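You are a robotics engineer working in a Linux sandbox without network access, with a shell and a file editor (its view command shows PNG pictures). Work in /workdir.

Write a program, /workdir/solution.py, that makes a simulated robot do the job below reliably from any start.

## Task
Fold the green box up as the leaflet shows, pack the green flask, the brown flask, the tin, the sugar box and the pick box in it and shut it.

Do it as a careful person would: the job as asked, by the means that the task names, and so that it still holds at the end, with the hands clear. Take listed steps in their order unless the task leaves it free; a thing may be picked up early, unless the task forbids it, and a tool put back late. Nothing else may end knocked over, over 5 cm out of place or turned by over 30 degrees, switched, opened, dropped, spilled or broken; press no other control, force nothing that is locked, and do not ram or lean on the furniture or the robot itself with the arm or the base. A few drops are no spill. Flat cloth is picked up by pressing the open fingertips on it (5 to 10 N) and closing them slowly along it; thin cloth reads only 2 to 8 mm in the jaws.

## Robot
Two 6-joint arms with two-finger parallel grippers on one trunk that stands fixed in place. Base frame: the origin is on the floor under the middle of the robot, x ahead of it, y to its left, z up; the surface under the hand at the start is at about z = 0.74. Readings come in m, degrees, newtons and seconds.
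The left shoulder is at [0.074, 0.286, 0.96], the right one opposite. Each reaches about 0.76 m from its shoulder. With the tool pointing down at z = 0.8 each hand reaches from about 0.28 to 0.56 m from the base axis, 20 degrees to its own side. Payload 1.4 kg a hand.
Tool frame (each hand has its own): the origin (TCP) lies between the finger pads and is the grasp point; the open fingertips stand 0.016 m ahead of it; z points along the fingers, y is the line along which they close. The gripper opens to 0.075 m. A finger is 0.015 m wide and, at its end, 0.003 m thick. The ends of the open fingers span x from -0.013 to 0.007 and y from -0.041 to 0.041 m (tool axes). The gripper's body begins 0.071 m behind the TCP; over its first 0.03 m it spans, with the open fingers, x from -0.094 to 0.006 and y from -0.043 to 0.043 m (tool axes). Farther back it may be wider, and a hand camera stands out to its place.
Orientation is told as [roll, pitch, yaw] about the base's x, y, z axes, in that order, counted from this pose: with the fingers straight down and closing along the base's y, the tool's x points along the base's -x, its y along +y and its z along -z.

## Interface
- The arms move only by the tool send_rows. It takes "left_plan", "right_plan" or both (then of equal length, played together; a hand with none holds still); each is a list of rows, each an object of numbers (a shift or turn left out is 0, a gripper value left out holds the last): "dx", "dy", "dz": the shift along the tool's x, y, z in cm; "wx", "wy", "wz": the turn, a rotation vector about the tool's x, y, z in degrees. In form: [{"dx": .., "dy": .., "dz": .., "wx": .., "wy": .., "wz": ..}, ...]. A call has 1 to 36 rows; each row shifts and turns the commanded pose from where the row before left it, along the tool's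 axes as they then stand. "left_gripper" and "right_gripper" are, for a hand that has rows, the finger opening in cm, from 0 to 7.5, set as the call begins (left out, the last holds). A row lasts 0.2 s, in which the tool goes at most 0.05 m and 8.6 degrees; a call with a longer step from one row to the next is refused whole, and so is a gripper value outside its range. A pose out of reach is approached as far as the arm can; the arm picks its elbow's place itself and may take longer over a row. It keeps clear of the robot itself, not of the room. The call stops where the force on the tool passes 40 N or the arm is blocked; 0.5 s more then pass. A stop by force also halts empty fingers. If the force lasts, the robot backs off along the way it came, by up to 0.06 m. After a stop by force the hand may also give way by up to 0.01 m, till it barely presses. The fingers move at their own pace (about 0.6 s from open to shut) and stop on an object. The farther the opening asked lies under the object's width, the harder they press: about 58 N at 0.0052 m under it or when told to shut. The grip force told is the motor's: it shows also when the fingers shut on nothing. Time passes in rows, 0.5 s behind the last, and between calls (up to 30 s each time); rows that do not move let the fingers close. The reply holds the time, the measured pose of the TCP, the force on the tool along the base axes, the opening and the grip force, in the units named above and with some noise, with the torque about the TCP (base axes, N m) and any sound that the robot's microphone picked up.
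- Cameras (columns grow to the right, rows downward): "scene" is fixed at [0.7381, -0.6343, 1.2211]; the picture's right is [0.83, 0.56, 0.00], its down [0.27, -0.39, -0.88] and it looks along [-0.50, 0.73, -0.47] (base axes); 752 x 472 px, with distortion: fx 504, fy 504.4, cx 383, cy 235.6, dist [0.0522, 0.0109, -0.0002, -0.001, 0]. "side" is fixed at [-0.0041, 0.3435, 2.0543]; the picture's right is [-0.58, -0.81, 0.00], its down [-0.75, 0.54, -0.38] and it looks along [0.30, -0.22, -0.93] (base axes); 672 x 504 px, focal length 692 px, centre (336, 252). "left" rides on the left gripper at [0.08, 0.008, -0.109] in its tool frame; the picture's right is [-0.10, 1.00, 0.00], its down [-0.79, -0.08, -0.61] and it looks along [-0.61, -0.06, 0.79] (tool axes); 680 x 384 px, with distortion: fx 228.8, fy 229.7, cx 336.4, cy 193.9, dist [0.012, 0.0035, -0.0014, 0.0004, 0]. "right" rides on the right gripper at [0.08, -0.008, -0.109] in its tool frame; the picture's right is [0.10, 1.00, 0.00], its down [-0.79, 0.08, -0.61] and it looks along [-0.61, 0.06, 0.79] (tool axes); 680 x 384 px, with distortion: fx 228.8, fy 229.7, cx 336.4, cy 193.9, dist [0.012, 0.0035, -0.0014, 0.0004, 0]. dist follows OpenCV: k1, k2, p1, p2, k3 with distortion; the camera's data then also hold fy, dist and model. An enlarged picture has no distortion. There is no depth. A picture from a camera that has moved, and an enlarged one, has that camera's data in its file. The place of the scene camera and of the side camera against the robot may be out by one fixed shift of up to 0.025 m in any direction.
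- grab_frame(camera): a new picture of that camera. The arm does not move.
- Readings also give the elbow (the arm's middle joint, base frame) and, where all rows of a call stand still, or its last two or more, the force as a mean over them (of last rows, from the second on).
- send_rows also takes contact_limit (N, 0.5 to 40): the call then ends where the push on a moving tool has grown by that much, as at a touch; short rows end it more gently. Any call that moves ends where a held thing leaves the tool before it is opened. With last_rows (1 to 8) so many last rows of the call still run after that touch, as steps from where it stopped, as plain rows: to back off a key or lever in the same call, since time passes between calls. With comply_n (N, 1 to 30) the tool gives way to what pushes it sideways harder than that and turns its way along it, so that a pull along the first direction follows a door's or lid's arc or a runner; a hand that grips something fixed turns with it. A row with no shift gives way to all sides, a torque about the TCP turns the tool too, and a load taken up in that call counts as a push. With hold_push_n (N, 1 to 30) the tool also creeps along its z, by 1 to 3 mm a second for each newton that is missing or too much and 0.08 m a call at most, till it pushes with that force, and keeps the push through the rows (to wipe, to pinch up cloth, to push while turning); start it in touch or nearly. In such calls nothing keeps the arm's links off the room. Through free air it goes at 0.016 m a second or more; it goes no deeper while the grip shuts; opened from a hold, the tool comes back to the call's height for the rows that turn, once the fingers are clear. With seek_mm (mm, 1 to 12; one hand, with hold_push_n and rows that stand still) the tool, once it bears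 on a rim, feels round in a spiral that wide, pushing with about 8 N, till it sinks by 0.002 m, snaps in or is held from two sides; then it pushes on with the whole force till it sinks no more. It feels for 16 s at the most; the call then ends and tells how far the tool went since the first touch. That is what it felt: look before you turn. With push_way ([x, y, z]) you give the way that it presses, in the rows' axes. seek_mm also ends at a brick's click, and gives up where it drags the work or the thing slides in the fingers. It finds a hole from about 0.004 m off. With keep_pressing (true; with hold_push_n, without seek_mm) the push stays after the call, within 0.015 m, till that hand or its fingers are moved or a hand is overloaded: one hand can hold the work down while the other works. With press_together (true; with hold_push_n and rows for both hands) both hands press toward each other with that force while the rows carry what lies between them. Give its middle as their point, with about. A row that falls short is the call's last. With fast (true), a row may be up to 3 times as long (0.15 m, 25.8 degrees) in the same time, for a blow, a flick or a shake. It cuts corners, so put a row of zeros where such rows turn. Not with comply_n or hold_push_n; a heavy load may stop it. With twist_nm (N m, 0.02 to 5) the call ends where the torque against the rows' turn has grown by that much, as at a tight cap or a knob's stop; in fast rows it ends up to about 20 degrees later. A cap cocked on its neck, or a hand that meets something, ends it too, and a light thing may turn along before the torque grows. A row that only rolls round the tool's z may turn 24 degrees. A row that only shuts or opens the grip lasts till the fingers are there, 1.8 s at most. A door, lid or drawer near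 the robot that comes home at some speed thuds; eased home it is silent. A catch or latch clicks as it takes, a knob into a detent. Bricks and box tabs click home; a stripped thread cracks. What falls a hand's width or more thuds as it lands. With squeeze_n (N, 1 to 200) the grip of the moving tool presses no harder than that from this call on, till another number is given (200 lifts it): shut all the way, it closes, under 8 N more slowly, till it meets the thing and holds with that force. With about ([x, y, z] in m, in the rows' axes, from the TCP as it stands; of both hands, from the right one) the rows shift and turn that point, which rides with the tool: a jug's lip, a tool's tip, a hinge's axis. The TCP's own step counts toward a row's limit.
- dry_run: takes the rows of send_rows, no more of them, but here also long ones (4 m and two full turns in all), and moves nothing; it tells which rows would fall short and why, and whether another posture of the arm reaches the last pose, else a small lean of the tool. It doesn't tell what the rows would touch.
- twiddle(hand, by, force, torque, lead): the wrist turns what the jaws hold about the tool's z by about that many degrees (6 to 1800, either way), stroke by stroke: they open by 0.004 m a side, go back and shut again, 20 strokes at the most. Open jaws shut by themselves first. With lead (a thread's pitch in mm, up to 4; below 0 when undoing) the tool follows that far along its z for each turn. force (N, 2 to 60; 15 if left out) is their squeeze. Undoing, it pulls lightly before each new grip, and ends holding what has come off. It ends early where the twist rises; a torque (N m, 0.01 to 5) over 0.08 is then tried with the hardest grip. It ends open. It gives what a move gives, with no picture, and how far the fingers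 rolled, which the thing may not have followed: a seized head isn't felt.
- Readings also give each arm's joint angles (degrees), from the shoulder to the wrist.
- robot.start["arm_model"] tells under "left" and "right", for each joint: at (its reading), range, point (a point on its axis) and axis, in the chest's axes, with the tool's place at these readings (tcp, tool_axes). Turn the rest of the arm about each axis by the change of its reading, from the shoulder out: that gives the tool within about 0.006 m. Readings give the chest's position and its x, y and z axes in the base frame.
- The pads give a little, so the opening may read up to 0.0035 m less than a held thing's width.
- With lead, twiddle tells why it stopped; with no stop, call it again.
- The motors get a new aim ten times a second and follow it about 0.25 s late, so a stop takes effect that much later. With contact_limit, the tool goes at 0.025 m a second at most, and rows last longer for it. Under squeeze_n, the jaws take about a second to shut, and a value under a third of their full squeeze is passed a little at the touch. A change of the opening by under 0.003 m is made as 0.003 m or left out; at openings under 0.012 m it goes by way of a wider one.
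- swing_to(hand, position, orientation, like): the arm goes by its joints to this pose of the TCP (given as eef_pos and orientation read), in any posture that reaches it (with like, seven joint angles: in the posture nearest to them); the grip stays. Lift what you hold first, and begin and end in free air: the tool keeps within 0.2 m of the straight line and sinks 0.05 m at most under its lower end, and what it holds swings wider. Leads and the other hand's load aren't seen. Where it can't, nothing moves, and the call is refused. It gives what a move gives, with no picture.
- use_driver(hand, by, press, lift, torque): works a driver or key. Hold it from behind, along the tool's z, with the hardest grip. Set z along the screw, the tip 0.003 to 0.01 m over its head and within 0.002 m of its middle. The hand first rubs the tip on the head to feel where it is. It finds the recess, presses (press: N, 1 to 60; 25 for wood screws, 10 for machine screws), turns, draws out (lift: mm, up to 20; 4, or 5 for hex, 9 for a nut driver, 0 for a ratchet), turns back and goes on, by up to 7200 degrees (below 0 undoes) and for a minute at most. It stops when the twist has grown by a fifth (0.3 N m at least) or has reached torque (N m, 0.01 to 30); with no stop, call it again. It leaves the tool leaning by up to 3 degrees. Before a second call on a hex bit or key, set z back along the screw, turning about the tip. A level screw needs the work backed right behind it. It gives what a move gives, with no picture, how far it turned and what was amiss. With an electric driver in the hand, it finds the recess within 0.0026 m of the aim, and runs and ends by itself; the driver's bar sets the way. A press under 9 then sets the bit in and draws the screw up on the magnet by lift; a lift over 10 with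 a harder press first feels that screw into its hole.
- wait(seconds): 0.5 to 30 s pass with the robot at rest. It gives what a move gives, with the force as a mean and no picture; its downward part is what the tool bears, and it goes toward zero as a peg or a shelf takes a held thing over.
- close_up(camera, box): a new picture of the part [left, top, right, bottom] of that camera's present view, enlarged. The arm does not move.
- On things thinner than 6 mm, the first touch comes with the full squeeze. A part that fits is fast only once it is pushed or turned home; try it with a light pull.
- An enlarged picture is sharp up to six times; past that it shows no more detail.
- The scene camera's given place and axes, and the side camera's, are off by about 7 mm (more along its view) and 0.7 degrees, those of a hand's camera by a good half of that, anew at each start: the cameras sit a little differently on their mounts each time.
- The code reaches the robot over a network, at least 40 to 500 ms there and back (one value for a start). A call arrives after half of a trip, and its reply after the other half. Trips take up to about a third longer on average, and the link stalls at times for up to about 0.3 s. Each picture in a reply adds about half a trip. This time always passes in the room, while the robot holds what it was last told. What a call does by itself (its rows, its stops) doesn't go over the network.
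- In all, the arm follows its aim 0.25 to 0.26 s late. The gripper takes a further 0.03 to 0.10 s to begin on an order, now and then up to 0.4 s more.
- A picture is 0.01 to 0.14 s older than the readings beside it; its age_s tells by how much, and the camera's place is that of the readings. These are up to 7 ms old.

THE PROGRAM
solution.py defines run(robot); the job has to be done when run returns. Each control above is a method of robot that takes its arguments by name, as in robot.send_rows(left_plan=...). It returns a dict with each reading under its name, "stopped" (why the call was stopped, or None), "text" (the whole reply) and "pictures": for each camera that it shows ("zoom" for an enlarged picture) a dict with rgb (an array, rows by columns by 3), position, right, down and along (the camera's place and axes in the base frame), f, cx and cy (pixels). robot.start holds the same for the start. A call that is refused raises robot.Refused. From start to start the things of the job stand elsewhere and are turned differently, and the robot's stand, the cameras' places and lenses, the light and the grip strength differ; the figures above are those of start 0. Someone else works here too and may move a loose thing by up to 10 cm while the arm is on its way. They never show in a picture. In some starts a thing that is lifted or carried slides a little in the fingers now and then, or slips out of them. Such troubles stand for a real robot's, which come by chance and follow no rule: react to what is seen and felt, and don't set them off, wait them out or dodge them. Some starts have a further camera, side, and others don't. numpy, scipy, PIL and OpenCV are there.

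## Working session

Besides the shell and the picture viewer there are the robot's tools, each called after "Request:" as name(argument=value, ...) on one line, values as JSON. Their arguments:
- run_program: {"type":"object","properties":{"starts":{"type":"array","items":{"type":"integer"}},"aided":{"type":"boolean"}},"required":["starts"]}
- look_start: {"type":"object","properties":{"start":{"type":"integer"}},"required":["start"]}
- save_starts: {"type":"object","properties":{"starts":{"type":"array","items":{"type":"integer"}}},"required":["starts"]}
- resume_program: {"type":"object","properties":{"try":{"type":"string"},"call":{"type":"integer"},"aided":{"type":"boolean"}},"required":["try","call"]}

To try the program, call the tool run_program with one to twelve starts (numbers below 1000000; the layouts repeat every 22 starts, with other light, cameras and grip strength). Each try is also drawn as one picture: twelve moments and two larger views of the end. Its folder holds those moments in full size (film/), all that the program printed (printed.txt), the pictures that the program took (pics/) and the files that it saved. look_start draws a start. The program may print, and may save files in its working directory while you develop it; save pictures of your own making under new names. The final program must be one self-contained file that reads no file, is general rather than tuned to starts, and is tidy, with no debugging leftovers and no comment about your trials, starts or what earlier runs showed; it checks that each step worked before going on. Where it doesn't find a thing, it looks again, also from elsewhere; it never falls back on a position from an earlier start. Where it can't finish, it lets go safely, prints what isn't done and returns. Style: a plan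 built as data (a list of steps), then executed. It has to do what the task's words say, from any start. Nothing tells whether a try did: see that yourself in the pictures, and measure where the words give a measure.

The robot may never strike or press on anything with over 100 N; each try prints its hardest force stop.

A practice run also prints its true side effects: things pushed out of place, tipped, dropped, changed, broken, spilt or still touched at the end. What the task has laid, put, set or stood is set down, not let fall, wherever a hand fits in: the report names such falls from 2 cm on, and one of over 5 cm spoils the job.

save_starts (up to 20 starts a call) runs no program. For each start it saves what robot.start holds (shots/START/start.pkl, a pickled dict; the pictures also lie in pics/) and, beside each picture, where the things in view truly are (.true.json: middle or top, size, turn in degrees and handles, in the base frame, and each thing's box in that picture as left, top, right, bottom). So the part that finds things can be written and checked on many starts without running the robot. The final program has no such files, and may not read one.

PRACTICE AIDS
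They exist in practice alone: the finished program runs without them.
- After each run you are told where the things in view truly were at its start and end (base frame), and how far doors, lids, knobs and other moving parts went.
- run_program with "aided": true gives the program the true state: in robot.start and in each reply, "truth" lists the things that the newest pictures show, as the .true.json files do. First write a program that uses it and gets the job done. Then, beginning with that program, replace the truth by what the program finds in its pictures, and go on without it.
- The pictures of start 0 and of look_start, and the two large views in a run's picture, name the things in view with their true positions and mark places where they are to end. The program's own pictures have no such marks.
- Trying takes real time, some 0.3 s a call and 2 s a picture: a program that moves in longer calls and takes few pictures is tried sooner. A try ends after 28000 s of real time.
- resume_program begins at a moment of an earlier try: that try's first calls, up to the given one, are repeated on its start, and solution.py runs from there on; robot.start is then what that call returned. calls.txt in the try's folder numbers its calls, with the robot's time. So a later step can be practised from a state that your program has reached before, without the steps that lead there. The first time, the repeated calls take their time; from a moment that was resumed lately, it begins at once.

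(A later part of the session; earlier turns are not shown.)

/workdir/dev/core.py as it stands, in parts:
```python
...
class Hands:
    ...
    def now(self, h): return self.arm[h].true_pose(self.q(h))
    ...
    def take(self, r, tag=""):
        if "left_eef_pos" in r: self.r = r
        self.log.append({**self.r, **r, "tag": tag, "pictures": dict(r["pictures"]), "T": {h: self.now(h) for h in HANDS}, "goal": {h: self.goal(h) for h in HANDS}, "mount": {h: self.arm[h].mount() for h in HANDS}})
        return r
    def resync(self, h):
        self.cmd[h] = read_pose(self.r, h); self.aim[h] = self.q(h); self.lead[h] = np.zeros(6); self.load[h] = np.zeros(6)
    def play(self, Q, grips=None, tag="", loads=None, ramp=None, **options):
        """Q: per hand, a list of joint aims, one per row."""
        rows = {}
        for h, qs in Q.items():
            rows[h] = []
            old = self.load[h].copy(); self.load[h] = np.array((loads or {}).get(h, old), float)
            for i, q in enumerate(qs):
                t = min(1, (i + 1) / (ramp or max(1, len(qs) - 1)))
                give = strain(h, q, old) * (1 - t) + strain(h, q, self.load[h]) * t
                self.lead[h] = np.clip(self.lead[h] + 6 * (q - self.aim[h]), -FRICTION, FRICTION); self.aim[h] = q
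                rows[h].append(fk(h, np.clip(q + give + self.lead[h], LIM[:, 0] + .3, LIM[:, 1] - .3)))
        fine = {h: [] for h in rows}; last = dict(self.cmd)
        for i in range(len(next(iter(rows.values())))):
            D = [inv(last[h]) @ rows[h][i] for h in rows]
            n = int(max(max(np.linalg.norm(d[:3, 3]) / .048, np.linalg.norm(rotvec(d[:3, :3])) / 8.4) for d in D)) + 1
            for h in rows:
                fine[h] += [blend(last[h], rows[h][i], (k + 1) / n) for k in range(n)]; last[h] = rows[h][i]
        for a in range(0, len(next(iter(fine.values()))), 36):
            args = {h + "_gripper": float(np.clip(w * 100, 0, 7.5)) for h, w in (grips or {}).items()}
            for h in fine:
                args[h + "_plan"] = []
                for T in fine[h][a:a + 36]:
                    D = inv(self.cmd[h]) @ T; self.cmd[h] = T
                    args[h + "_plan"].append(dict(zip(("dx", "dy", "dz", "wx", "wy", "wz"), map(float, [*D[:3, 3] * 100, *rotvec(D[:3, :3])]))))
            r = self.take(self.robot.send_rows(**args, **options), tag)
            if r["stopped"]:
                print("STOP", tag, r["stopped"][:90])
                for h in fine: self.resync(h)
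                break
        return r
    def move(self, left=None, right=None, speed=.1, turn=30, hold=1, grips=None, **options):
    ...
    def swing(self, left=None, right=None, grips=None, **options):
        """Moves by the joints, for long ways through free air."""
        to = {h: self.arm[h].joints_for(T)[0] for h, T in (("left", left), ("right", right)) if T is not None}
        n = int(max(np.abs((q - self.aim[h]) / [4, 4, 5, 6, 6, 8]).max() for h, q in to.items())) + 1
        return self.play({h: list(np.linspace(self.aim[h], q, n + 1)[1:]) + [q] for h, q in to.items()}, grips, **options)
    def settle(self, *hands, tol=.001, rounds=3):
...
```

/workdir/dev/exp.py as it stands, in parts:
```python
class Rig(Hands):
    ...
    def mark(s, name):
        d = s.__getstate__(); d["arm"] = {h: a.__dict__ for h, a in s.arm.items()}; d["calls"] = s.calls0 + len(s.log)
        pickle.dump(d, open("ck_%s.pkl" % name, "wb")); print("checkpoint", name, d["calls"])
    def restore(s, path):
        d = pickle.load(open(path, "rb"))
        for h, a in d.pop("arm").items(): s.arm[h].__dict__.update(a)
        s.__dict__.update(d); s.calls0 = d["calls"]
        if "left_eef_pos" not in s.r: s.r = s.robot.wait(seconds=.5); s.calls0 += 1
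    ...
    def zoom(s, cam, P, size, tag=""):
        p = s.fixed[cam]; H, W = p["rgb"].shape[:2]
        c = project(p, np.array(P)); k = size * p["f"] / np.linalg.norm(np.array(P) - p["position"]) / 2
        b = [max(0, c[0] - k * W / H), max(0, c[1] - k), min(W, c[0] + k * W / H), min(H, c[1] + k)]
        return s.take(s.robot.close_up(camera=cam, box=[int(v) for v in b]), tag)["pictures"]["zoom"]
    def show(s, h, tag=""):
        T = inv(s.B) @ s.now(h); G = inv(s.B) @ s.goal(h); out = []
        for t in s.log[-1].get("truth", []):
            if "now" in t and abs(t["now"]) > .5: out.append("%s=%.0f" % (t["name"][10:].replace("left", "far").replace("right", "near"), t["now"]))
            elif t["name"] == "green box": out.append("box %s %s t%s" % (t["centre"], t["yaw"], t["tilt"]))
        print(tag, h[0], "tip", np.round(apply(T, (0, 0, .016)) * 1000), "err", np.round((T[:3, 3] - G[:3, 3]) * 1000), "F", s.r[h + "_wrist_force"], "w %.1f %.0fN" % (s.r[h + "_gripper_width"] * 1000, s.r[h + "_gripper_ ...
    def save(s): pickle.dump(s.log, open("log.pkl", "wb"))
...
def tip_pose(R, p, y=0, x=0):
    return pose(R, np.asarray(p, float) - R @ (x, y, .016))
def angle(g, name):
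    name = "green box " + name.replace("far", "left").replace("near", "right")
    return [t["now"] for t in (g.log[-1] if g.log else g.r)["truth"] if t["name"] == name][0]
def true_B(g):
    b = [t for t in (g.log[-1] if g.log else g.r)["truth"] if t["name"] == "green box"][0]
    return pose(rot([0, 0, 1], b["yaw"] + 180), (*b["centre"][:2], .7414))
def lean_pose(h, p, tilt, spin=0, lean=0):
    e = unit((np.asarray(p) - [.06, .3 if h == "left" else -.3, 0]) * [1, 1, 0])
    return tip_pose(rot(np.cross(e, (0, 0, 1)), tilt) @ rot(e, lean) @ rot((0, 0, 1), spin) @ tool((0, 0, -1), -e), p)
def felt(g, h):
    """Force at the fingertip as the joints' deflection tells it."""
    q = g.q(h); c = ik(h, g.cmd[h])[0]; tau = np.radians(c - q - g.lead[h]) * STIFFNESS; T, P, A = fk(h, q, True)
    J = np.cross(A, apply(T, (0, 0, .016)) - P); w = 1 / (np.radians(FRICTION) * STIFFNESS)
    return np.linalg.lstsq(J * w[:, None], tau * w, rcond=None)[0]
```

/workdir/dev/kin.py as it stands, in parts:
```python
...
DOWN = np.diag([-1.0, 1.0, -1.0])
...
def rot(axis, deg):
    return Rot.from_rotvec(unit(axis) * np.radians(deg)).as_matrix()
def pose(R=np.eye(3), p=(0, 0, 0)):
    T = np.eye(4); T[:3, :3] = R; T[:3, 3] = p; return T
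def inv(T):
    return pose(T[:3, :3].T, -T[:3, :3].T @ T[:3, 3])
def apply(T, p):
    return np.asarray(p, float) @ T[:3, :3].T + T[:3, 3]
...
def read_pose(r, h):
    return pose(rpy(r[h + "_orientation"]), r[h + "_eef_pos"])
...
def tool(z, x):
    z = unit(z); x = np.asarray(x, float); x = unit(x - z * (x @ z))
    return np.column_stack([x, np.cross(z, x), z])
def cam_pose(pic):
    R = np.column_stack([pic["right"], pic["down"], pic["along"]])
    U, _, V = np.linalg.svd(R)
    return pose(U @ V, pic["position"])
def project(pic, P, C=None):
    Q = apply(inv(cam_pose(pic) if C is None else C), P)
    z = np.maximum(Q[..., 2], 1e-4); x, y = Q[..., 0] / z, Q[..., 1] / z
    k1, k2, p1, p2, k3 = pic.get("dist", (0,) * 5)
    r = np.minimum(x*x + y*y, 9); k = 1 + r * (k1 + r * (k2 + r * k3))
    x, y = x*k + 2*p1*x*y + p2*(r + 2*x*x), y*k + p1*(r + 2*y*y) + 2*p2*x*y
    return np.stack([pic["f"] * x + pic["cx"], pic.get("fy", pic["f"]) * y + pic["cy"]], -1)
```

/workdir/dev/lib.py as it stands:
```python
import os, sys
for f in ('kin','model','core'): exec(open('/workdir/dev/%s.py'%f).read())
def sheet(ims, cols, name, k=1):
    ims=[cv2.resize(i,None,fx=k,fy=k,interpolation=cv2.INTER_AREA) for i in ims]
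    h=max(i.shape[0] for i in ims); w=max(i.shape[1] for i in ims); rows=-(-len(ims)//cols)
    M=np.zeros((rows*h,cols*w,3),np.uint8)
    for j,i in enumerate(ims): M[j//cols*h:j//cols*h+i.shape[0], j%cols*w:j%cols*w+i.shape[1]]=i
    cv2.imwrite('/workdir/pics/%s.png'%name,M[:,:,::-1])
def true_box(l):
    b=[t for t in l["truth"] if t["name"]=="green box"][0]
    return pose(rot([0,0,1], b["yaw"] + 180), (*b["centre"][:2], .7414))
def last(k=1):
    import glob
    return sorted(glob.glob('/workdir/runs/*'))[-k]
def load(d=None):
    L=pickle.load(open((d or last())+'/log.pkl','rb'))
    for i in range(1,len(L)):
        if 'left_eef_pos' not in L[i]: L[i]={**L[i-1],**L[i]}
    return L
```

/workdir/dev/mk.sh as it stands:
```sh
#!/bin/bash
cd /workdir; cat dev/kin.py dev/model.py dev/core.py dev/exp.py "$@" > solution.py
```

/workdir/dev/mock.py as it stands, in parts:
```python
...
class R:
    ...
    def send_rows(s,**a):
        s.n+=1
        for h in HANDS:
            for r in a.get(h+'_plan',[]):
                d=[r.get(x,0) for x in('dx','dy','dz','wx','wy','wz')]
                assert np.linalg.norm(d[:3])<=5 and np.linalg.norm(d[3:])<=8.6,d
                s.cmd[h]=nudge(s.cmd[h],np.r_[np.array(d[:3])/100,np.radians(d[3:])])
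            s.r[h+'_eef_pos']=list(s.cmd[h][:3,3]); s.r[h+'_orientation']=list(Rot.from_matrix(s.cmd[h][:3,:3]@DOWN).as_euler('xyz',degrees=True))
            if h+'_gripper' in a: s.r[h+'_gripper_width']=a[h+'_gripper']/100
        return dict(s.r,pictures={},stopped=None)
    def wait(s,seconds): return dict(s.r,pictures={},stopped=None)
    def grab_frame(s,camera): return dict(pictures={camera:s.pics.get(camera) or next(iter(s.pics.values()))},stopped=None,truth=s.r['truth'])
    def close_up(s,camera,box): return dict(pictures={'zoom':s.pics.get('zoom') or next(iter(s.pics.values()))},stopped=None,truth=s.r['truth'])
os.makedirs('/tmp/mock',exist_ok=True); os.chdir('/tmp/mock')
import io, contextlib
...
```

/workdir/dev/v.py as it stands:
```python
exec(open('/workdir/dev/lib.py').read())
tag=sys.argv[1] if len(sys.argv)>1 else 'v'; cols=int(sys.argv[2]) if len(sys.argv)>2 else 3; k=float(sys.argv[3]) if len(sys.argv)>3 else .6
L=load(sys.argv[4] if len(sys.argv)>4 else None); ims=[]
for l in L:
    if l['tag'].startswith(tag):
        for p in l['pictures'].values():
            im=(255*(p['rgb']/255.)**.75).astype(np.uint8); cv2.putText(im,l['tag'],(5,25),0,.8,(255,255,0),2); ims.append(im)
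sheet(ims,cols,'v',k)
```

Request:
resume_program(try="013_start0", call=57, aided=true)

```text
start 0: the program ran to its end; ended at 205 s after 53 calls; force stops 0; side effects: kit box lid is still touched; picture: runs/014_start0/film.png
truly, at the start (base frame, m): green box middle [0.371, 0.251, 0.741], turned -179.0 degrees; green flask middle [0.387, -0.256, 0.758], turned -86.0 degrees; green box inside top [0.371, 0.249, 0.743], turned -179.0 degrees; brown flask middle [0.311, -0.262, 0.758], turned -86.0 degrees; tin middle [0.519, -0.201, 0.757], turned -86.0 degrees; sugar box middle [0.526, -0.291, 0.758], turned -86.0 degrees; pick box middle [0.456, -0.251, 0.757], turned -86.0 degrees; green box right lid wing middle [0.251, 0.035, 0.741], turned to 0.0 degrees (shut 90.0, open 0.0); green box lid middle [0.373, 0.04, 0.741], turned to 0.0 degrees (shut 90.0, open 0.0); green box right back ear middle [0.239, 0.142, 0.741], turned to 0.0 degrees (shut 90.0, open 0.0); green box back wall middle [0.372, 0.143, 0.741], turned to -0.0 degrees (shut 90.0, open 0.0); green box lid flap middle [0.374, -0.059, 0.741], turned to 0.0 degrees (shut 90.0, open 0.0); kit goods board middle [0.418, -0.254, 0.744], turned -86.0 degrees; green box right side middle [0.238, 0.25, 0.741], turned to 0.0 degrees (shut 90.0, open 0.0); green box left lid wing middle [0.496, 0.038, 0.741], turned to 0.0 degrees (shut 90.0, open 0.0); green box left back ear middle [0.505, 0.145, 0.741], turned to 0.0 degrees (shut 90.0, open 0.0)
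truly, at the end (base frame, m): green box middle [0.318, 0.247, 0.742], turned -178.0 degrees; green flask middle [0.387, -0.256, 0.758], turned -86.0 degrees; green box inside top [0.318, 0.245, 0.743], turned -178.0 degrees; brown flask middle [0.311, -0.262, 0.758], turned -86.0 degrees; tin middle [0.519, -0.201, 0.757], turned -86.0 degrees; sugar box middle [0.526, -0.291, 0.758], turned -86.0 degrees; pick box middle [0.456, -0.251, 0.757], turned -86.0 degrees; green box left side middle [0.44, 0.251, 0.763], turned to 52.6 degrees (shut 90.0, open 0.0); green box lid middle [0.325, 0.036, 0.741], turned to 0.0 degrees (shut 90.0, open 0.0); green box back wall middle [0.321, 0.139, 0.741], turned to -0.0 degrees (shut 90.0, open 0.0); green box left lid wing middle [0.448, 0.037, 0.742], turned to 0.1 degrees (shut 90.0, open 0.0); green box left back ear middle [0.444, 0.144, 0.763], turned to 0.0 degrees (shut 90.0, open 0.0); green box left front ear middle [0.436, 0.359, 0.763], turned to -0.0 degrees (shut 90.0, open 0.0); green box lid flap middle [0.328, -0.063, 0.742], turned to 0.0 degrees (shut 90.0, open 0.0); green box right lid wing middle [0.203, 0.028, 0.742], turned to 0.1 degrees (shut 90.0, open 0.0); green box right back ear middle [0.188, 0.135, 0.742], turned to 0.1 degrees (shut 90.0, open 0.0)
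truly, parts that move: green box right lid wing turns from 90 (shut) to 0 (open) degrees: 0 at the start, 0 to 0.1 on the way, 0.1 at the end; green box lid turns from 90 (shut) to 0 (open) degrees: 0 at the start, 0 to 0.9 on the way, 0 at the end; green box right back ear turns from 90 (shut) to 0 (open) degrees: 0 at the start, 0 to 0.1 on the way, 0.1 at the end; green box back wall turns from 90 (shut) to 0 (open) degrees: -0 at the start, -0.1 to -0 on the way, -0 at the end; green box lid flap turns from 90 (shut) to 0 (open) degrees: 0 at the start, 0 to 0 on the way, 0 at the end; green box right side turns from 90 (shut) to 0 (open) degrees: 0 at the start, 0 to 0 on the way, 0 at the end; green box left lid wing turns from 90 (shut) to 0 (open) degrees: 0 at the start, 0 to 0.1 on the way, 0.1 at the end; green box left back ear turns from 90 (shut) to 0 (open) degrees: 0 at the start, 0 to 0 on the way, 0 at the end
hold r tip [  27. -178.    0.] err [  38. -164.    1.] F [4.3, 5.6, 20.3] w 0.0 44N | box [0.329, 0.25, 0.742] 180.0 t0, far side=26
th 30 F[-0.9  0.   1.5] l tip [152.   1.  17.] err [-4.  0.  2.] F [9.0, -0.9, -1.5] w 0.0 45N | box [0.329, 0.25, 0.742] 180.0 t0, far side=36
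th 50 F[-3.5  0.1  2.2] l tip [140.  -0.  30.] err [-4. -0.  1.] F [10.1, -0.1, -3.2] w 0.0 44N | box [0.329, 0.25, 0.744] 180.0 t1, far side=54, lid=1
th 70 F[-4.3  0.3  2. ] l tip [107.   1.  39.] err [-20.   1.   0.] F [9.9, -0.5, -1.6] w 0.0 45N | box [0.325, 0.249, 0.742] -179.0 t0, far side=87
th 90 F[-2.2 -0.4  3.1] l tip [51.  6. 42.] err [-57.   6.  -1.] F [6.0, 0.1, -1.1] w 0.0 44N | box [0.318, 0.247, 0.742] -178.0 t0, far side=102
th 110 F[ 0.6 -0.8  0.7] l tip [-7. 13. 40.] err [-97.  13.  -2.] F [5.4, -0.5, -2.2] w 0.0 45N | box [0.318, 0.247, 0.742] -178.0 t0, far side=64
th 130 F[ 0.4 -0.5 -0.3] l tip [-31.  15.  25.] err [-108.   14.  -12.] F [4.5, 0.2, -2.6] w 0.0 44N | box [0.318, 0.247, 0.742] -178.0 t0, far side=64
th 150 F[ 0.3 -1.   0.1] l tip [-29.  13.   7.] err [-95.  13. -19.] F [3.9, 0.4, -2.1] w 0.0 44N | box [0.318, 0.247, 0.742] -178.0 t0, far side=64
th 165 F[ 1.3 -0.4 -6.5] l tip [-23.  12.  -1.] err [-85.  12. -17.] F [0.4, -0.1, 10.1] w 0.0 45N | box [0.318, 0.247, 0.741] -178.0 t0, far side=64
th 180 F[  3.7   0.6 -18. ] l tip [-22.  12.  -1.] err [-82.  12.  -6.] F [1.6, -0.4, 22.8] w 0.0 45N | box [0.318, 0.247, 0.741] -178.0 t0, far side=64
checkpoint flat 95
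free l tip [132.  -2.  43.] err [-4. -2. -2.] F [6.6, -2.2, -1.3] w 0.0 44N | box [0.318, 0.247, 0.742] -178.0 t0, far side=53
wait l tip [132.  -2.  43.] err [-4. -2. -2.] F [5.2, -0.2, -1.9] w 0.0 45N | box [0.318, 0.247, 0.742] -178.0 t0, far side=53
held l tip [-23.  12.  -1.] err [-83.  11.  -7.] F [1.0, -0.9, 21.8] w 0.0 45N | box [0.318, 0.247, 0.741] -178.0 t0, far side=53
free l tip [131.  -1.  42.] err [-5. -1. -3.] F [6.1, -0.3, -0.9] w 0.0 45N | box [0.318, 0.247, 0.742] -178.0 t0, far side=53
```

```bash
cd /workdir && cat runs/014_start0/dry.txt | cut -c1-150; python3 -c "
exec(open('dev/lib.py').read())
L=load()
for l in L[1:4]: print(l['text'][:520].replace('\n',' | ')); print(l['goal']['right'][:3,3], l['T']['right'][:3,3], l['right_joint angles'])
"
```

```text
spin 0
0.26 0.25: every row is in reach
0.23 0.25: every row is in reach
0.2 0.25: every row is in reach
0.17 0.25: left hand would fall short: row 1 (row 1: the arm would meet the robot's body; short by 0.032 m and 10.0 degrees; no clear posture
0.2 0.1: every row is in reach
0.17 0.1: every row is in reach
spin 90
0.26 0.25: left hand would fall short: row 1 (row 1: joint 6 at its end (1 is at the shoulder); short by 0.163 m and 138.0 degrees; another p
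0.23 0.25: left hand would fall short: row 1 (row 1: joint 6 at its end (1 is at the shoulder); short by 0.183 m and 137.0 degrees; another p
0.2 0.25: left hand would fall short: row 1 (row 1: joint 6 at its end (1 is at the shoulder); short by 0.206 m and 137.0 degrees; no clear 
0.17 0.25: left hand would fall short: row 1 (row 1: joint 6 at its end (1 is at the shoulder); short by 0.228 m and 137.0 degrees; no clear 
0.2 0.1: left hand would fall short: row 1 (row 1: joint 6 at its end (1 is at the shoulder); short by 0.222 m and 130.0 degrees; no clear 
0.17 0.1: left hand would fall short: row 1 (row 1: joint 6 at its end (1 is at the shoulder); short by 0.24 m and 129.0 degrees; no clear p
spin -90
0.26 0.25: every row is in reach
0.23 0.25: every row is in reach
0.2 0.25: left hand would fall short: row 1 (row 1: the arm would meet the robot's body; short by 0.028 m and 1.0 degrees; no clear posture 
0.17 0.25: left hand would fall short: row 1 (row 1: the arm would meet the robot's body; short by 0.059 m and 1.0 degrees; no clear posture 
0.2 0.1: left hand would fall short: row 1 (row 1: the arm would meet the robot's body; short by 0.032 m and 1.0 degrees; no clear posture 
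0.17 0.1: left hand would fall short: row 1 (row 1: the arm would meet the robot's body; short by 0.066 m and 1.0 degrees; no clear posture 
time_s: 107.9 | left_eef_pos: [0.4602, 0.2442, 0.8264] | left_orientation: [0.9, -1.3, -95.1] | left_wrist_force: [6.2, -0.2, -0.9] | left_ft_torque: [0.06, -0.08, -0.03] | left_gripper_width: 0.0749 | left_gripper_force: 0.0 | left_joint angles: [13.7, 36.0, 0.0, 92.6, 50.3, 88.9, -81.4] | left_elbow: [0.23, 0.2591, 1.1739] | right_eef_pos: [0.3907, 0.1098, 0.8478] | right_orientation: [0.6, -26.8, 52.9] | right_wrist_force: [-5.4, -6.1, -0.4] | right_ft_torque: [-0.11, 0.05, -0.03] | right_gripper_width: 0.0 | right_gripper_force: 44.5 | righ
[0.3097 0.221  0.8059] [0.3832 0.098  0.8476] [50.7, 46.8, 0.0, 70.5, 36.0, 88.4, -1.9]
time_s: 110.3 | left_eef_pos: [0.5071, 0.2442, 0.8192] | left_orientation: [1.6, -1.3, -94.9] | left_wrist_force: [-6.7, 0.6, 0.3] | left_ft_torque: [0.06, -0.07, 0.08] | left_gripper_width: 0.0424 | left_gripper_force: 0.1 | left_joint angles: [12.3, 45.7, 0.0, 77.4, 55.0, 88.9, -82.6] | left_elbow: [0.2641, 0.2561, 1.1438] | right_eef_pos: [0.3847, 0.1055, 0.8008] | right_orientation: [0.5, -27.1, 53.3] | right_wrist_force: [0.1, 0.1, 2.1] | right_ft_torque: [-0.04, 0.07, -0.02] | right_gripper_width: 0.0 | right_gripper_force: 45.0 | right_j
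[0.3097 0.221  0.7559] [0.377  0.0934 0.801 ] [51.0, 48.5, 0.0, 78.6, 25.7, 88.5, -2.0]
time_s: 112.0 | left_eef_pos: [0.5073, 0.2452, 0.8193] | left_orientation: [1.6, -1.3, -94.9] | left_wrist_force: [-8.0, 0.7, 0.3] | left_ft_torque: [0.05, -0.1, 0.02] | left_gripper_width: 0.0182 | left_gripper_force: 0.1 | left_joint angles: [12.1, 45.8, 0.0, 77.4, 55.1, 88.9, -82.8] | left_elbow: [0.2641, 0.2561, 1.1438] | right_eef_pos: [0.3552, 0.0689, 0.7555] | right_orientation: [0.8, -20.2, 53.3] | right_wrist_force: [4.3, 5.6, 20.3] | right_ft_torque: [0.02, -0.05, -0.04] | right_gripper_width: 0.0 | right_gripper_force: 44.4 | right_j
[0.3097 0.221  0.7559] [0.3478 0.0569 0.7567] [51.0, 48.9, 0.0, 87.7, 23.2, 88.4, -2.2]
```

```bash
cd /workdir && python3 -c "
exec(open('dev/lib.py').read())
L=load()
for l in L[1:4]: print([x[:400] for x in l['text'].split('\n') if not x.startswith(('left_','right_','time','chest','truth'))][:4]); print([k for k in l if not k.startswith(('left','right'))])
"; sed -n 1,4p runs/014_start0/dry.txt | tail -1; ls runs/014_start0/film
```

```text
['right hand out of reach, approached as far as the arm can: row 13 (row 13: the arm would meet the other arm; short by 0.022 m and 2.0 degrees)', "right joints allow a turn about the tool's z of: [120.0, -110.0]"]
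['stopped', 'text', 'time_s', 'chest position', 'chest axes', 'truth', 'pictures', 'tag', 'T', 'goal', 'mount']
["left joints allow a turn about the tool's z of: [30.0, -210.0]", "right joints allow a turn about the tool's z of: [120.0, -120.0]"]
['stopped', 'text', 'time_s', 'chest position', 'chest axes', 'truth', 'pictures', 'tag', 'T', 'goal', 'mount']
["right joints allow a turn about the tool's z of: [120.0, -120.0]"]
['stopped', 'text', 'time_s', 'chest position', 'chest axes', 'truth', 'pictures', 'tag', 'T', 'goal', 'mount']
0.2 0.25: every row is in reach
00_59s.png
01_65s.png
02_77s.png
03_83s.png
04_90s.png
05_95s.png
06_108s.png
07_115s.png
08_121s.png
09_128s.png
10_200s.png
11_205s.png
```

```bash
cd /workdir
python3 - <<'EOF'
s=open('/workdir/dev/core.py').read()
s=s.replace('''            if r["stopped"]:
                print("STOP", tag, r["stopped"][:90])
''','''            short = [line for line in r["text"].splitlines() if "out of reach" in line]
            if r["stopped"] or short:
                print("STOP", tag, (r["stopped"] or short[0])[-110:])
''')
open('/workdir/dev/core.py','w').write(s)
s=open('/workdir/dev/mock.py').read()
s=s.replace("return dict(s.r,pictures={},stopped=None)\n    def wait","return dict(s.r,pictures={},stopped=None,text='')\n    def wait")
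open('/workdir/dev/mock.py','w').write(s)
EOF
cat > dev/e3.py <<'EOF'
def run(robot):
    g = Rig(robot); g.restore("/workdir/runs/013_start0/ck_s2.pkl")
    try:
        h = "left"; off = pose(p=g.B[:3, 3] - [.371, .251, .7414]); B = g.B = off @ true_B(g)
        R0 = tool((0, 0, -1), (0, 1, 0)); H = .1064; L = .053
        g.move(left=B @ tip_pose(R0, (.13, 0, .07))); 
        p = apply(B, (0, -.2, .0014)); g.swing(right=lean_pose("right", p + [0, 0, .05], 15, 30), grips={"right": .075})
        g.move(right=lean_pose("right", p, 15, 30), left=B @ tip_pose(R0, (.175, 0, .06)), speed=.05, grips={"left": 0}); g.move(loads={"right": [0, 0, -22, 0, 0, .016]}, hold=2); g.show("right", "hold")
        def S(th, F):
            t = np.radians(th); n = np.array([np.sin(t), 0, -np.cos(t)]); e = np.array([np.cos(t), 0, np.sin(t)])
            p = e * L + (.004, 0, -.011) if th < 90 else e * .040 + n * .0044
            return dict(left=B @ tip_pose(rot((0, 1, 0), np.interp(th, (30, 90, 130), (10, 10, 0))) @ R0, p + (H, 0, 0)), loads={h: np.r_[B[:3, :3] @ (-n * F), 0, 0, .016]})
        g.move(left=B @ tip_pose(rot((0, 1, 0), 10) @ R0, (.17, 0, .01))); g.settle(h)
        def back():
            g.move(left=B @ tip_pose(R0, (H + .035, 0, .045)), loads={h: np.zeros(6)}, speed=.05); g.show(h, "free")
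        for th, F in ((30, 1), (50, 3), (70, 3.5), (90, 4), (105, 4.5), (120, 5), (135, 5.5), (150, 6), (165, 7), (180, 8), (180, 14)):
            g.move(**S(th, F), hold=1, speed=.05); g.show(h, "th %d F%s" % (th, np.round(felt(g, h), 1)))
            if th in (90, 150, 180): g.zoom("scene", apply(B, (.07, 0, .03)), .22, "v")
        g.mark("flat")
        for th in (160, 140, 115, 90): g.move(**S(th, (th - 90) / 20), speed=.05, hold=0)
        back(); g.zoom("scene", apply(B, (.07, 0, .03)), .22, "v")
        g.take(robot.wait(seconds=30)); g.show(h, "wait")
        for th in (90, 115, 140, 160, 180): g.move(**S(th, (th - 90) / 12), speed=.05, hold=0)
        g.take(robot.wait(seconds=30)); g.show(h, "held")
        for th in (160, 140, 115, 90): g.move(**S(th, (th - 90) / 20), speed=.05, hold=0)
        back()
    finally: g.save()
EOF
dev/mk.sh dev/e3.py && python3 dev/mock.py runs/013_start0 29
```

```text
mock calls 33 reach problems 0
```

Request:
resume_program(try="013_start0", call=57, aided=true)

```text
start 0: the program ran to its end; ended at 207 s after 40 calls; force stops 0; side effects: kit box lid is still touched; picture: runs/015_start0/film.png
truly, at the start (base frame, m): green box middle [0.371, 0.251, 0.741], turned -179.0 degrees; green flask middle [0.387, -0.256, 0.758], turned -86.0 degrees; green box inside top [0.371, 0.249, 0.743], turned -179.0 degrees; brown flask middle [0.311, -0.262, 0.758], turned -86.0 degrees; tin middle [0.519, -0.201, 0.757], turned -86.0 degrees; sugar box middle [0.526, -0.291, 0.758], turned -86.0 degrees; pick box middle [0.456, -0.251, 0.757], turned -86.0 degrees; green box right lid wing middle [0.251, 0.035, 0.741], turned to 0.0 degrees (shut 90.0, open 0.0); green box lid middle [0.373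, 0.04, 0.741], turned to 0.0 degrees (shut 90.0, open 0.0); green box right back ear middle [0.239, 0.142, 0.741], turned to 0.0 degrees (shut 90.0, open 0.0); green box back wall middle [0.372, 0.143, 0.741], turned to -0.0 degrees (shut 90.0, open 0.0); green box lid flap middle [0.374, -0.059, 0.741], turned to 0.0 degrees (shut 90.0, open 0.0); kit goods board middle [0.418, -0.254, 0.744], turned -86.0 degrees; green box right side middle [0.238, 0.25, 0.741], turned to 0.0 degrees (shut 90.0, open 0.0); green box left lid wing middle [0.496, 0.038, 0.741], turned to 0.0 degrees (shut 90.0, open 0.0); green box left back ear middle [0.505, 0.145, 0.741], turned to 0.0 degrees (shut 90.0, open 0.0)
truly, at the end (base frame, m): green box middle [0.328, 0.251, 0.742], turned 180.0 degrees; green flask middle [0.387, -0.256, 0.758], turned -86.0 degrees; green box inside top [0.328, 0.249, 0.743], turned 180.0 degrees; brown flask middle [0.311, -0.262, 0.758], turned -86.0 degrees; tin middle [0.519, -0.201, 0.757], turned -86.0 degrees; sugar box middle [0.526, -0.291, 0.758], turned -86.0 degrees; pick box middle [0.456, -0.251, 0.757], turned -86.0 degrees; green box lid middle [0.328, 0.039, 0.741], turned to 0.0 degrees (shut 90.0, open 0.0); green box left side middle [0.437, 0.25, 0.768], turned to 84.0 degrees (shut 90.0, open 0.0); green box back wall middle [0.328, 0.142, 0.741], turned to -0.0 degrees (shut 90.0, open 0.0); green box lid flap middle [0.327, -0.059, 0.741], turned to 0.0 degrees (shut 90.0, open 0.0); green box left back ear middle [0.439, 0.143, 0.768], turned to -3.5 degrees (shut 90.0, open 0.0); green box left front ear middle [0.439, 0.358, 0.768], turned to -3.3 degrees (shut 90.0, open 0.0); green box right lid wing middle [0.205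, 0.036, 0.742], turned to 0.1 degrees (shut 90.0, open 0.0); green box left lid wing middle [0.45, 0.036, 0.742], turned to 0.1 degrees (shut 90.0, open 0.0); green box right back ear middle [0.195, 0.144, 0.742], turned to 0.1 degrees (shut 90.0, open 0.0)
truly, parts that move: green box right lid wing turns from 90 (shut) to 0 (open) degrees: 0 at the start, 0 to 0.1 on the way, 0.1 at the end; green box lid turns from 90 (shut) to 0 (open) degrees: 0 at the start, 0 to 1.8 on the way, 0 at the end; green box right back ear turns from 90 (shut) to 0 (open) degrees: 0 at the start, 0 to 0.1 on the way, 0.1 at the end; green box back wall turns from 90 (shut) to 0 (open) degrees: -0 at the start, -0 to -0 on the way, -0 at the end; green box lid flap turns from 90 (shut) to 0 (open) degrees: 0 at the start, 0 to 0 on the way, 0 at the end; green box right side turns from 90 (shut) to 0 (open) degrees: 0 at the start, 0 to 0 on the way, 0 at the end; green box left lid wing turns from 90 (shut) to 0 (open) degrees: 0 at the start, 0 to 0.1 on the way, 0.1 at the end; green box left back ear turns from 90 (shut) to 0 (open) degrees: 0 at the start, -15.7 to 0 on the way, -3.5 at the end
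3, 29.6] w 74.6 0N | box [0.329, 0.25, 0.742] 180.0 t0, far side=26
th 30 F[-0.7 -0.1  1.9] l tip [155.  -0.  11.] err [-1. -0. -4.] F [7.3, -0.3, -2.1] w 0.0 0N | box [0.329, 0.25, 0.742] 180.0 t0, far side=33
th 50 F[-2.5  0.2  2.8] l tip [143.  -2.  28.] err [-1. -2. -2.] F [10.2, -0.5, -1.9] w 0.0 0N | box [0.329, 0.25, 0.746] 180.0 t2, far side=52, lid=2
th 70 F[-3.3  0.1  2.3] l tip [127.  -1.  36.] err [-2. -1. -3.] F [7.8, 0.1, -1.5] w 0.0 0N | box [0.329, 0.25, 0.744] 180.0 t1, far side=72, lid=1
th 90 F[-3.7 -0.1  1.9] l tip [106.  -0.  36.] err [-4. -0. -4.] F [10.4, 0.1, -2.2] w 0.0 0N | box [0.329, 0.25, 0.742] 180.0 t0, far side=95
th 105 F[-3.3 -0.2  0.6] l tip [89.  1. 35.] err [-11.   1.  -5.] F [9.8, -0.6, -1.4] w 0.0 0N | box [0.328, 0.251, 0.742] 180.0 t0, far side=120
th 120 F[-3.1 -0.1 -0.2] l tip [76.  1. 32.] err [-13.   1.  -5.] F [8.5, 0.0, -1.1] w 0.0 0N | box [0.328, 0.251, 0.742] 180.0 t0, far side=135
th 135 F[-3.2  0.  -4.2] l tip [75.  1. 31.] err [-6.  1. -1.] F [8.5, 0.6, 2.6] w 0.0 0N | box [0.328, 0.251, 0.742] 180.0 t0, far back ear=-2, far front ear=-2, far side=137
th 150 F[-2.4  0.1 -7.3] l tip [73.  1. 29.] err [-1.  1.  5.] F [7.7, -0.9, 5.8] w 0.0 0N | box [0.328, 0.251, 0.741] 180.0 t0, far back ear=-6, far front ear=-6, far side=140
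th 165 F[ -1.6  -0.1 -10. ] l tip [76.  1. 22.] err [6. 1. 8.] F [3.0, -0.2, 15.9] w 0.0 0N | box [0.328, 0.251, 0.741] 180.0 t0, far back ear=-12, far front ear=-12, far side=142
th 180 F[ -1.   -0.5 -11.8] l tip [88.  1. 13.] err [20.  1.  9.] F [2.9, 0.9, 15.2] w 0.0 0N | box [0.328, 0.251, 0.741] 180.0 t0, far back ear=-16, far front ear=-15, far side=143
th 180 F[ -1.5  -0.7 -15.6] l tip [88.  1. 10.] err [20.  1.  5.] F [2.8, 1.7, 18.1] w 0.0 0N | box [0.328, 0.251, 0.741] 180.0 t0, far back ear=-16, far front ear=-15, far side=143
checkpoint flat 79
free l tip [137.  -1.  41.] err [-4. -1. -4.] F [6.3, -1.1, -1.6] w 0.0 0N | box [0.328, 0.251, 0.742] 180.0 t0, far back ear=-3, far front ear=-3, far side=83
wait l tip [137.   1.  42.] err [-5.  1. -3.] F [4.7, -0.8, -1.4] w 0.0 0N | box [0.328, 0.251, 0.742] 180.0 t0, far back ear=-3, far front ear=-3, far side=83
held l tip [89. -1. 12.] err [21. -1.  8.] F [2.0, 0.6, 14.1] w 0.0 0N | box [0.328, 0.251, 0.741] 180.0 t0, far back ear=-13, far front ear=-13, far side=142
free l tip [138.  -1.  42.] err [-3. -1. -3.] F [5.6, -1.2, -2.0] w 0.0 0N | box [0.328, 0.251, 0.742] 180.0 t0, far back ear=-4, far front ear=-3, far side=84
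```

```bash
cd /workdir && python3 dev/v.py v 3 .6
```

```text
(no output)
```

View /workdir/pics/v.png

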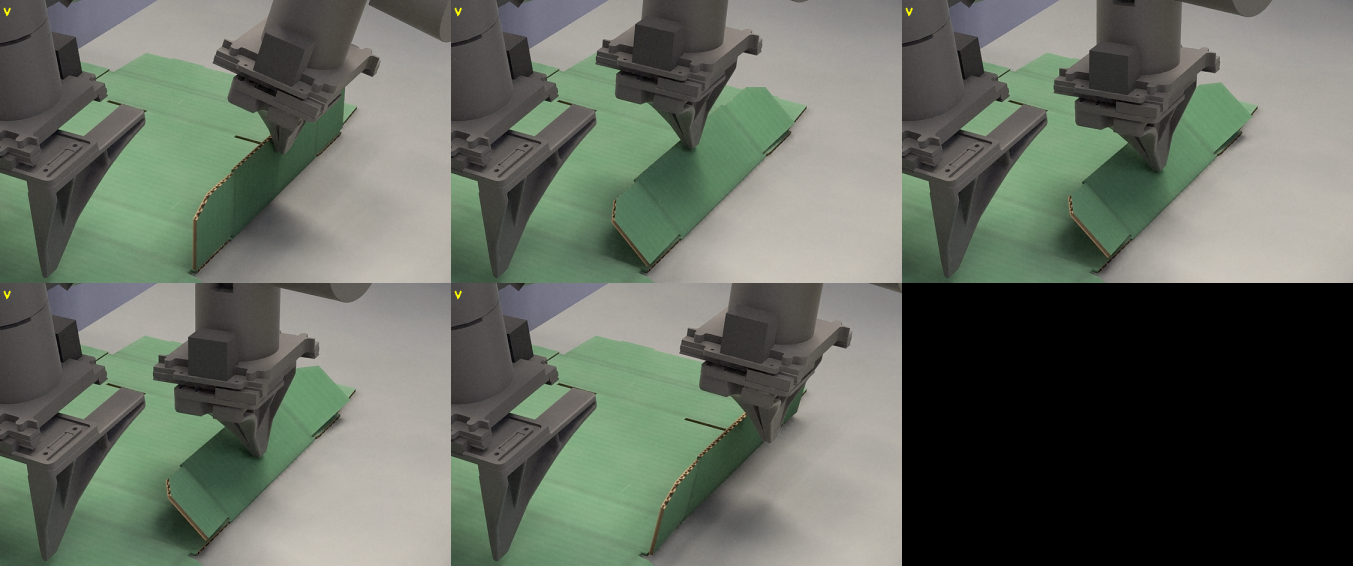

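```bash
cd /workdir
cat > dev/e3.py <<'EOF'
def placed(R, p, push, w=0):
    ys = (-.003, .003) if not w else np.sign(-(R.T @ push)[1]) * (w / 2 + np.array([0, .003]))
    C = np.array([(x, y, .016) for x in (-.007, .006) for y in ys]) @ R.T
    low = C[:, 2].min(); near = C[C[:, 2] < low + .004]; side = np.cross((0, 0, 1), push)
    return pose(R, np.asarray(p) - (0, 0, low) - push * (near @ push).max() - side * (near @ side).mean())
def run(robot):
    g = Rig(robot); g.restore("/workdir/runs/007_start0/ck_cal.pkl")
    try:
        h = "left"; off = pose(p=g.B[:3, 3] - [.371, .251, .7414]); B = g.B = off @ true_B(g); H = .1064; L = .053
        p = apply(B, (0, -.22, .0014)); g.swing(right=lean_pose("right", p + [0, 0, .05], 15, 30), grips={"right": .075})
        g.move(right=lean_pose("right", p, 15, 30), speed=.05); g.move(loads={"right": [0, 0, -20, 0, 0, .016]}, hold=2)
        push = np.array([-1., 0, 0]); first = True
        for face, out, along, N in (("a", 0, 0, 5), ("a", 15, 0, 5), ("a", -15, 0, 5), ("a", 10, 30, 5), ("a", 10, -30, 5), ("b", 6, 0, 5), ("b", 18, 0, 5), ("c", 0, 0, 5), ("c", 12, 0, 5), ("c", -20, 0, 5), ("c", 0, 30, 5)):
            B = off @ true_B(g); w = .06 if face == "b" else 0
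            R = rot((0, 1, 0), out) @ rot((1, 0, 0), along) @ tool((0, 0, -1), (-1, 0, 0) if face == "c" else (0, 1, 0))
            def at(du, dz): return B @ placed(R, (H + L + du, 0, -.0014 + dz), push, w)
            def load(N, up): return {h: np.r_[B[:3, :3] @ (push * N + (0, 0, up)), (inv(at(0, 0)) @ B @ [H + L, 0, 0, 1])[:3]]}
            g.swing(left=at(.01, .03), grips={h: w}); g.move(left=at(.01, .008), speed=.05)
            g.move(left=at(.007, 0), loads=load(0, -3), speed=.03); g.move(left=at(0, 0), loads=load(N + 1.5, -3), speed=.015)
            z0 = (inv(B) @ g.now(h))[2, 3]; u0 = (inv(at(0, 0)) @ g.now(h))[:3, 3] @ R.T
            g.move(left=at(-.001, .009), loads=load(N, 1), speed=.03, hold=0, ramp=1); a1 = angle(g, "far side"); z1 = (inv(B) @ g.now(h))[2, 3]
            g.take(robot.wait(seconds=1.5)); a2 = angle(g, "far side")
            g.move(left=at(.012, .01), loads=load(0, 0), ramp=1); g.move(left=at(.012, .03))
            print(face, out, along, N, "err", np.round(u0 * 1000), "rose %.1f" % ((z1 - z0) * 1000), "angle %.1f %.1f rest %.1f" % (a1, a2, angle(g, "far side")), true_B(g)[:2, 3])
    finally: g.save()
EOF
dev/mk.sh dev/e3.py && python3 dev/mock.py runs/007_start0 18
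```

```text
mock calls
80
reach problems
28
out of reach None -13.340021090746612 left [  9.  85.  14.  94.  86. -85.]
out of reach None -9.878761744258169 left [ 10.  86.  14.  93.  86. -85.]
out of reach None -4.798237035061135 left [ 10.  86.  14.  93.  86. -84.]
out of reach None -5.796435083406394 left [ 10.  85.  14.  94.  86. -84.]
```

```bash
cd /workdir && python3 - <<'EOF'
s=open('/workdir/dev/e3.py').read()
s=s.replace('''        p = apply(B, (0, -.22, .0014))''','''        G = tip_pose(DOWN, (0, -.05, .0014)); B2 = pose(p=(-.045, 0, 0)) @ B
        g.swing(left=pose(p=(0, 0, .03)) @ B @ G, grips={h: .075}); g.move(left=B @ G, speed=.05); g.move(loads={h: [0, 0, -6, 0, 0, .016]})
        g.move(left=B2 @ G, speed=.05, loads={h: [-3, 0, -6, 0, 0, .016]}, ramp=1); g.show(h, "drag"); g.move(loads={h: np.zeros(6)}); g.move(left=pose(p=(0, 0, .03)) @ B2 @ G); g.show(h, "drag")
        B = g.B = off @ true_B(g); g.move(left=B @ tip_pose(DOWN, (.15, .05, .05)))
        p = apply(B, (0, -.22, .0014))''')
open('/workdir/dev/e3.py','w').write(s)
s=open('/workdir/dev/mock.py').read()
s=s.replace("os.makedirs(","if os.environ.get('BOX'):\n    for l in L:\n        for t in l.get('truth',[]):\n            if t['name']=='green box': t['centre'][:2]=eval(os.environ['BOX'])\nos.makedirs(")
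open('/workdir/dev/mock.py','w').write(s)
EOF
dev/mk.sh dev/e3.py && BOX=.326,.251 python3 dev/mock.py runs/007_start0 18
```

```text
mock calls
87
reach problems
1
out of reach None -0.8108763188040626 left [ 5. 80. 21. 89. 88.  1.]
```

Request:
resume_program(try="007_start0", call=18, aided=true)

```text
start 0: the program ran to its end; ended at 204 s after 98 calls; force stops 0; side effects: kit box lid is still touched; picture: runs/016_start0/film.png
truly, at the start (base frame, m): green box middle [0.371, 0.251, 0.741], turned -179.0 degrees; green flask middle [0.387, -0.256, 0.758], turned -86.0 degrees; green box inside top [0.371, 0.249, 0.743], turned -179.0 degrees; brown flask middle [0.311, -0.262, 0.758], turned -86.0 degrees; tin middle [0.519, -0.201, 0.757], turned -86.0 degrees; sugar box middle [0.526, -0.291, 0.758], turned -86.0 degrees; pick box middle [0.456, -0.251, 0.757], turned -86.0 degrees; green box right lid wing middle [0.251, 0.035, 0.741], turned to 0.0 degrees (shut 90.0, open 0.0); green box lid middle [0.373, 0.04, 0.741], turned to 0.0 degrees (shut 90.0, open 0.0); green box right back ear middle [0.239, 0.142, 0.741], turned to 0.0 degrees (shut 90.0, open 0.0); green box back wall middle [0.372, 0.143, 0.741], turned to -0.0 degrees (shut 90.0, open 0.0); green box lid flap middle [0.374, -0.059, 0.741], turned to 0.0 degrees (shut 90.0, open 0.0); kit goods board middle [0.418, -0.254, 0.744], turned -86.0 degrees; green box right side middle [0.238, 0.25, 0.741], turned to 0.0 degrees (shut 90.0, open 0.0); green box left lid wing middle [0.496, 0.038, 0.741], turned to 0.0 degrees (shut 90.0, open 0.0); green box left back ear middle [0.505, 0.145, 0.741], turned to 0.0 degrees (shut 90.0, open 0.0)
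truly, at the end (base frame, m): green box middle [0.302, 0.262, 0.742], turned -171.0 degrees; green flask middle [0.387, -0.256, 0.758], turned -86.0 degrees; green box inside top [0.302, 0.26, 0.743], turned -171.0 degrees; brown flask middle [0.311, -0.262, 0.758], turned -86.0 degrees; tin middle [0.519, -0.201, 0.757], turned -86.0 degrees; sugar box middle [0.526, -0.291, 0.758], turned -86.0 degrees; pick box middle [0.456, -0.251, 0.757], turned -86.0 degrees; green box lid middle [0.336, 0.053, 0.741], turned to 0.0 degrees (shut 90.0, open 0.0); green box left side middle [0.434, 0.283, 0.742], turned to 1.1 degrees (shut 90.0, open 0.0); green box lid flap middle [0.352, -0.044, 0.741], turned to 0.0 degrees (shut 90.0, open 0.0); green box left back ear middle [0.451, 0.177, 0.742], turned to 0.5 degrees (shut 90.0, open 0.0); green box right lid wing middle [0.216, 0.03, 0.742], turned to 0.1 degrees (shut 90.0, open 0.0); green box back wall middle [0.319, 0.155, 0.742], turned to 0.0 degrees (shut 90.0, open 0.0); green box left lid wing middle [0.457, 0.07, 0.742], turned to 0.0 degrees (shut 90.0, open 0.0); green box left front ear middle [0.416, 0.389, 0.742], turned to -0.1 degrees (shut 90.0, open 0.0); green box right back ear middle [0.188, 0.134, 0.742], turned to 0.7 degrees (shut 90.0, open 0.0)
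truly, parts that move: green box right lid wing turns from 90 (shut) to 0 (open) degrees: 0 at the start, 0 to 0.1 on the way, 0.1 at the end; green box lid turns from 90 (shut) to 0 (open) degrees: 0 at the start, 0 to 2.1 on the way, 0 at the end; green box right back ear turns from 90 (shut) to 0 (open) degrees: 0 at the start, 0 to 0.7 on the way, 0.7 at the end; green box back wall turns from 90 (shut) to 0 (open) degrees: -0 at the start, -0.3 to 0.1 on the way, 0 at the end; green box lid flap turns from 90 (shut) to 0 (open) degrees: 0 at the start, 0 to 0 on the way, 0 at the end; green box right side turns from 90 (shut) to 0 (open) degrees: 0 at the start, 0 to 0 on the way, 0 at the end; green box left lid wing turns from 90 (shut) to 0 (open) degrees: 0 at the start, 0 to 0 on the way, 0 at the end; green box left back ear turns from 90 (shut) to 0 (open) degrees: 0 at the start, 0 to 0.5 on the way, 0.5 at the end
drag l tip [-51. -48.   1.] err [-6.  1. -1.] F [6.9, 0.4, 5.8] w 74.9 0N | box [0.345, 0.253, 0.741] -179.0 t0
drag l tip [-39. -51.  32.] err [ 6. -2.  1.] F [2.1, 0.2, -2.8] w 74.9 0N | box [0.345, 0.253, 0.742] -179.0 t0
a 0 0 5 err [-5.  1. -4.] rose 5.6 angle 3.1 3.1 rest 1.0 [0.341 0.254]
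a 15 0 5 err [-3. -3. -4.] rose 3.5 angle 1.4 1.8 rest 1.1 [0.336 0.255]
a -15 0 5 err [-3.  1. -4.] rose 8.0 angle 3.3 3.3 rest 0.9 [0.331 0.256]
a 10 30 5 err [-2. -2. -4.] rose 7.0 angle 2.6 2.7 rest 1.0 [0.328 0.257]
a 10 -30 5 err [-4.  1. -3.] rose 5.1 angle 2.3 2.3 rest 1.1 [0.328 0.257]
b 6 0 5 err [-5. -2. -3.] rose 5.1 angle 2.0 2.2 rest 1.1 [0.322 0.258]
b 18 0 5 err [-3. -2. -3.] rose 6.2 angle 2.1 2.2 rest 1.1 [0.32  0.259]
c 0 0 5 err [-3. -2. -3.] rose 4.1 angle 2.4 2.4 rest 1.1 [0.315 0.26 ]
c 12 0 5 err [-7. -1. -3.] rose 13.4 angle 1.1 1.1 rest 1.1 [0.309 0.261]
c -20 0 5 err [-4.  2. -3.] rose 7.0 angle 3.6 3.6 rest 0.9 [0.305 0.261]
c 0 30 5 err [-2. -2. -3.] rose 5.6 angle 3.0 1.1 rest 1.1 [0.302 0.262]
```

```bash
cd /workdir
python3 -c "
exec(open('dev/lib.py').read())
for d in ('003_start0','004_start12','005_start19'):
    try: L=pickle.load(open('runs/'+d+'/log.pkl','rb'))
    except Exception as e: print(d,e); continue
    print(d,[(i,l.get('tag'),list(l['pictures'])) for i,l in enumerate(L) if 'zoom' in l['pictures']])
"; ls runs/004_start12/pics | grep zoom | head -20;  ls runs/005_start19/pics | grep zoom | head
```

```text
003_start0 [Errno 2] No such file or directory: 'runs/003_start0/log.pkl'
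004_start12 [(3, 'part', ['zoom']), (4, 'part', ['zoom']), (5, 'part', ['zoom']), (6, 'part', ['zoom']), (7, 'part', ['zoom']), (8, 'part', ['zoom']), (9, 'part', ['zoom']), (10, 'part', ['zoom']), (11, 'whole', ['zoom']), (13, 'grip', ['zoom']), (16, 'grip', ['zoom']), (19, 'grip', ['zoom']), (22, 'grip', ['zoom'])]
005_start19 []
004_zoom.json
004_zoom.png
005_zoom.json
005_zoom.png
006_zoom.json
006_zoom.png
007_zoom.json
007_zoom.png
008_zoom.json
008_zoom.png
009_zoom.json
009_zoom.png
010_zoom.json
010_zoom.png
011_zoom.json
011_zoom.png
012_zoom.json
012_zoom.png
014_zoom.json
014_zoom.png
```

```bash
cd /workdir && cat > /tmp/g.py <<'EOF'
exec(open('/workdir/dev/lib.py').read())
L=load('runs/004_start12'); ims=[]
for i,plane in ((13,1),(19,0)):
    l=L[i]; pic=l['pictures']['zoom']; T=read_pose(l,'right'); C=cam_pose(pic); e=apply(inv(T),C[:3,3]); print(e)
    Z,A=np.meshgrid(np.arange(-.27,.04,.0004),np.arange(.13,-.17,-.0004) if plane else np.arange(-.12,.12,.0004),indexing='ij')
    P=np.stack([A,A*0+np.sign(e[1])*.04,Z],-1) if plane else np.stack([A*0,A,Z],-1)
    xy=project(pic,apply(T,P)).astype(np.float32); im=cv2.remap((255*(pic['rgb']/255.)**.6).astype(np.uint8),xy[...,0],xy[...,1],cv2.INTER_LINEAR)
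    for k in range(0,im.shape[0],50): im[k,::3]=(255,255,0)
    for k in range(25 if plane else 0,im.shape[1],50): im[::3,k]=(255,255,0)
    ims.append(im)
sheet(ims,2,'v',1)
EOF
python3 /tmp/g.py
```

```text
[-0.0736 -0.6534 -0.3529]
[-0.6575  0.0465 -0.3712]
```

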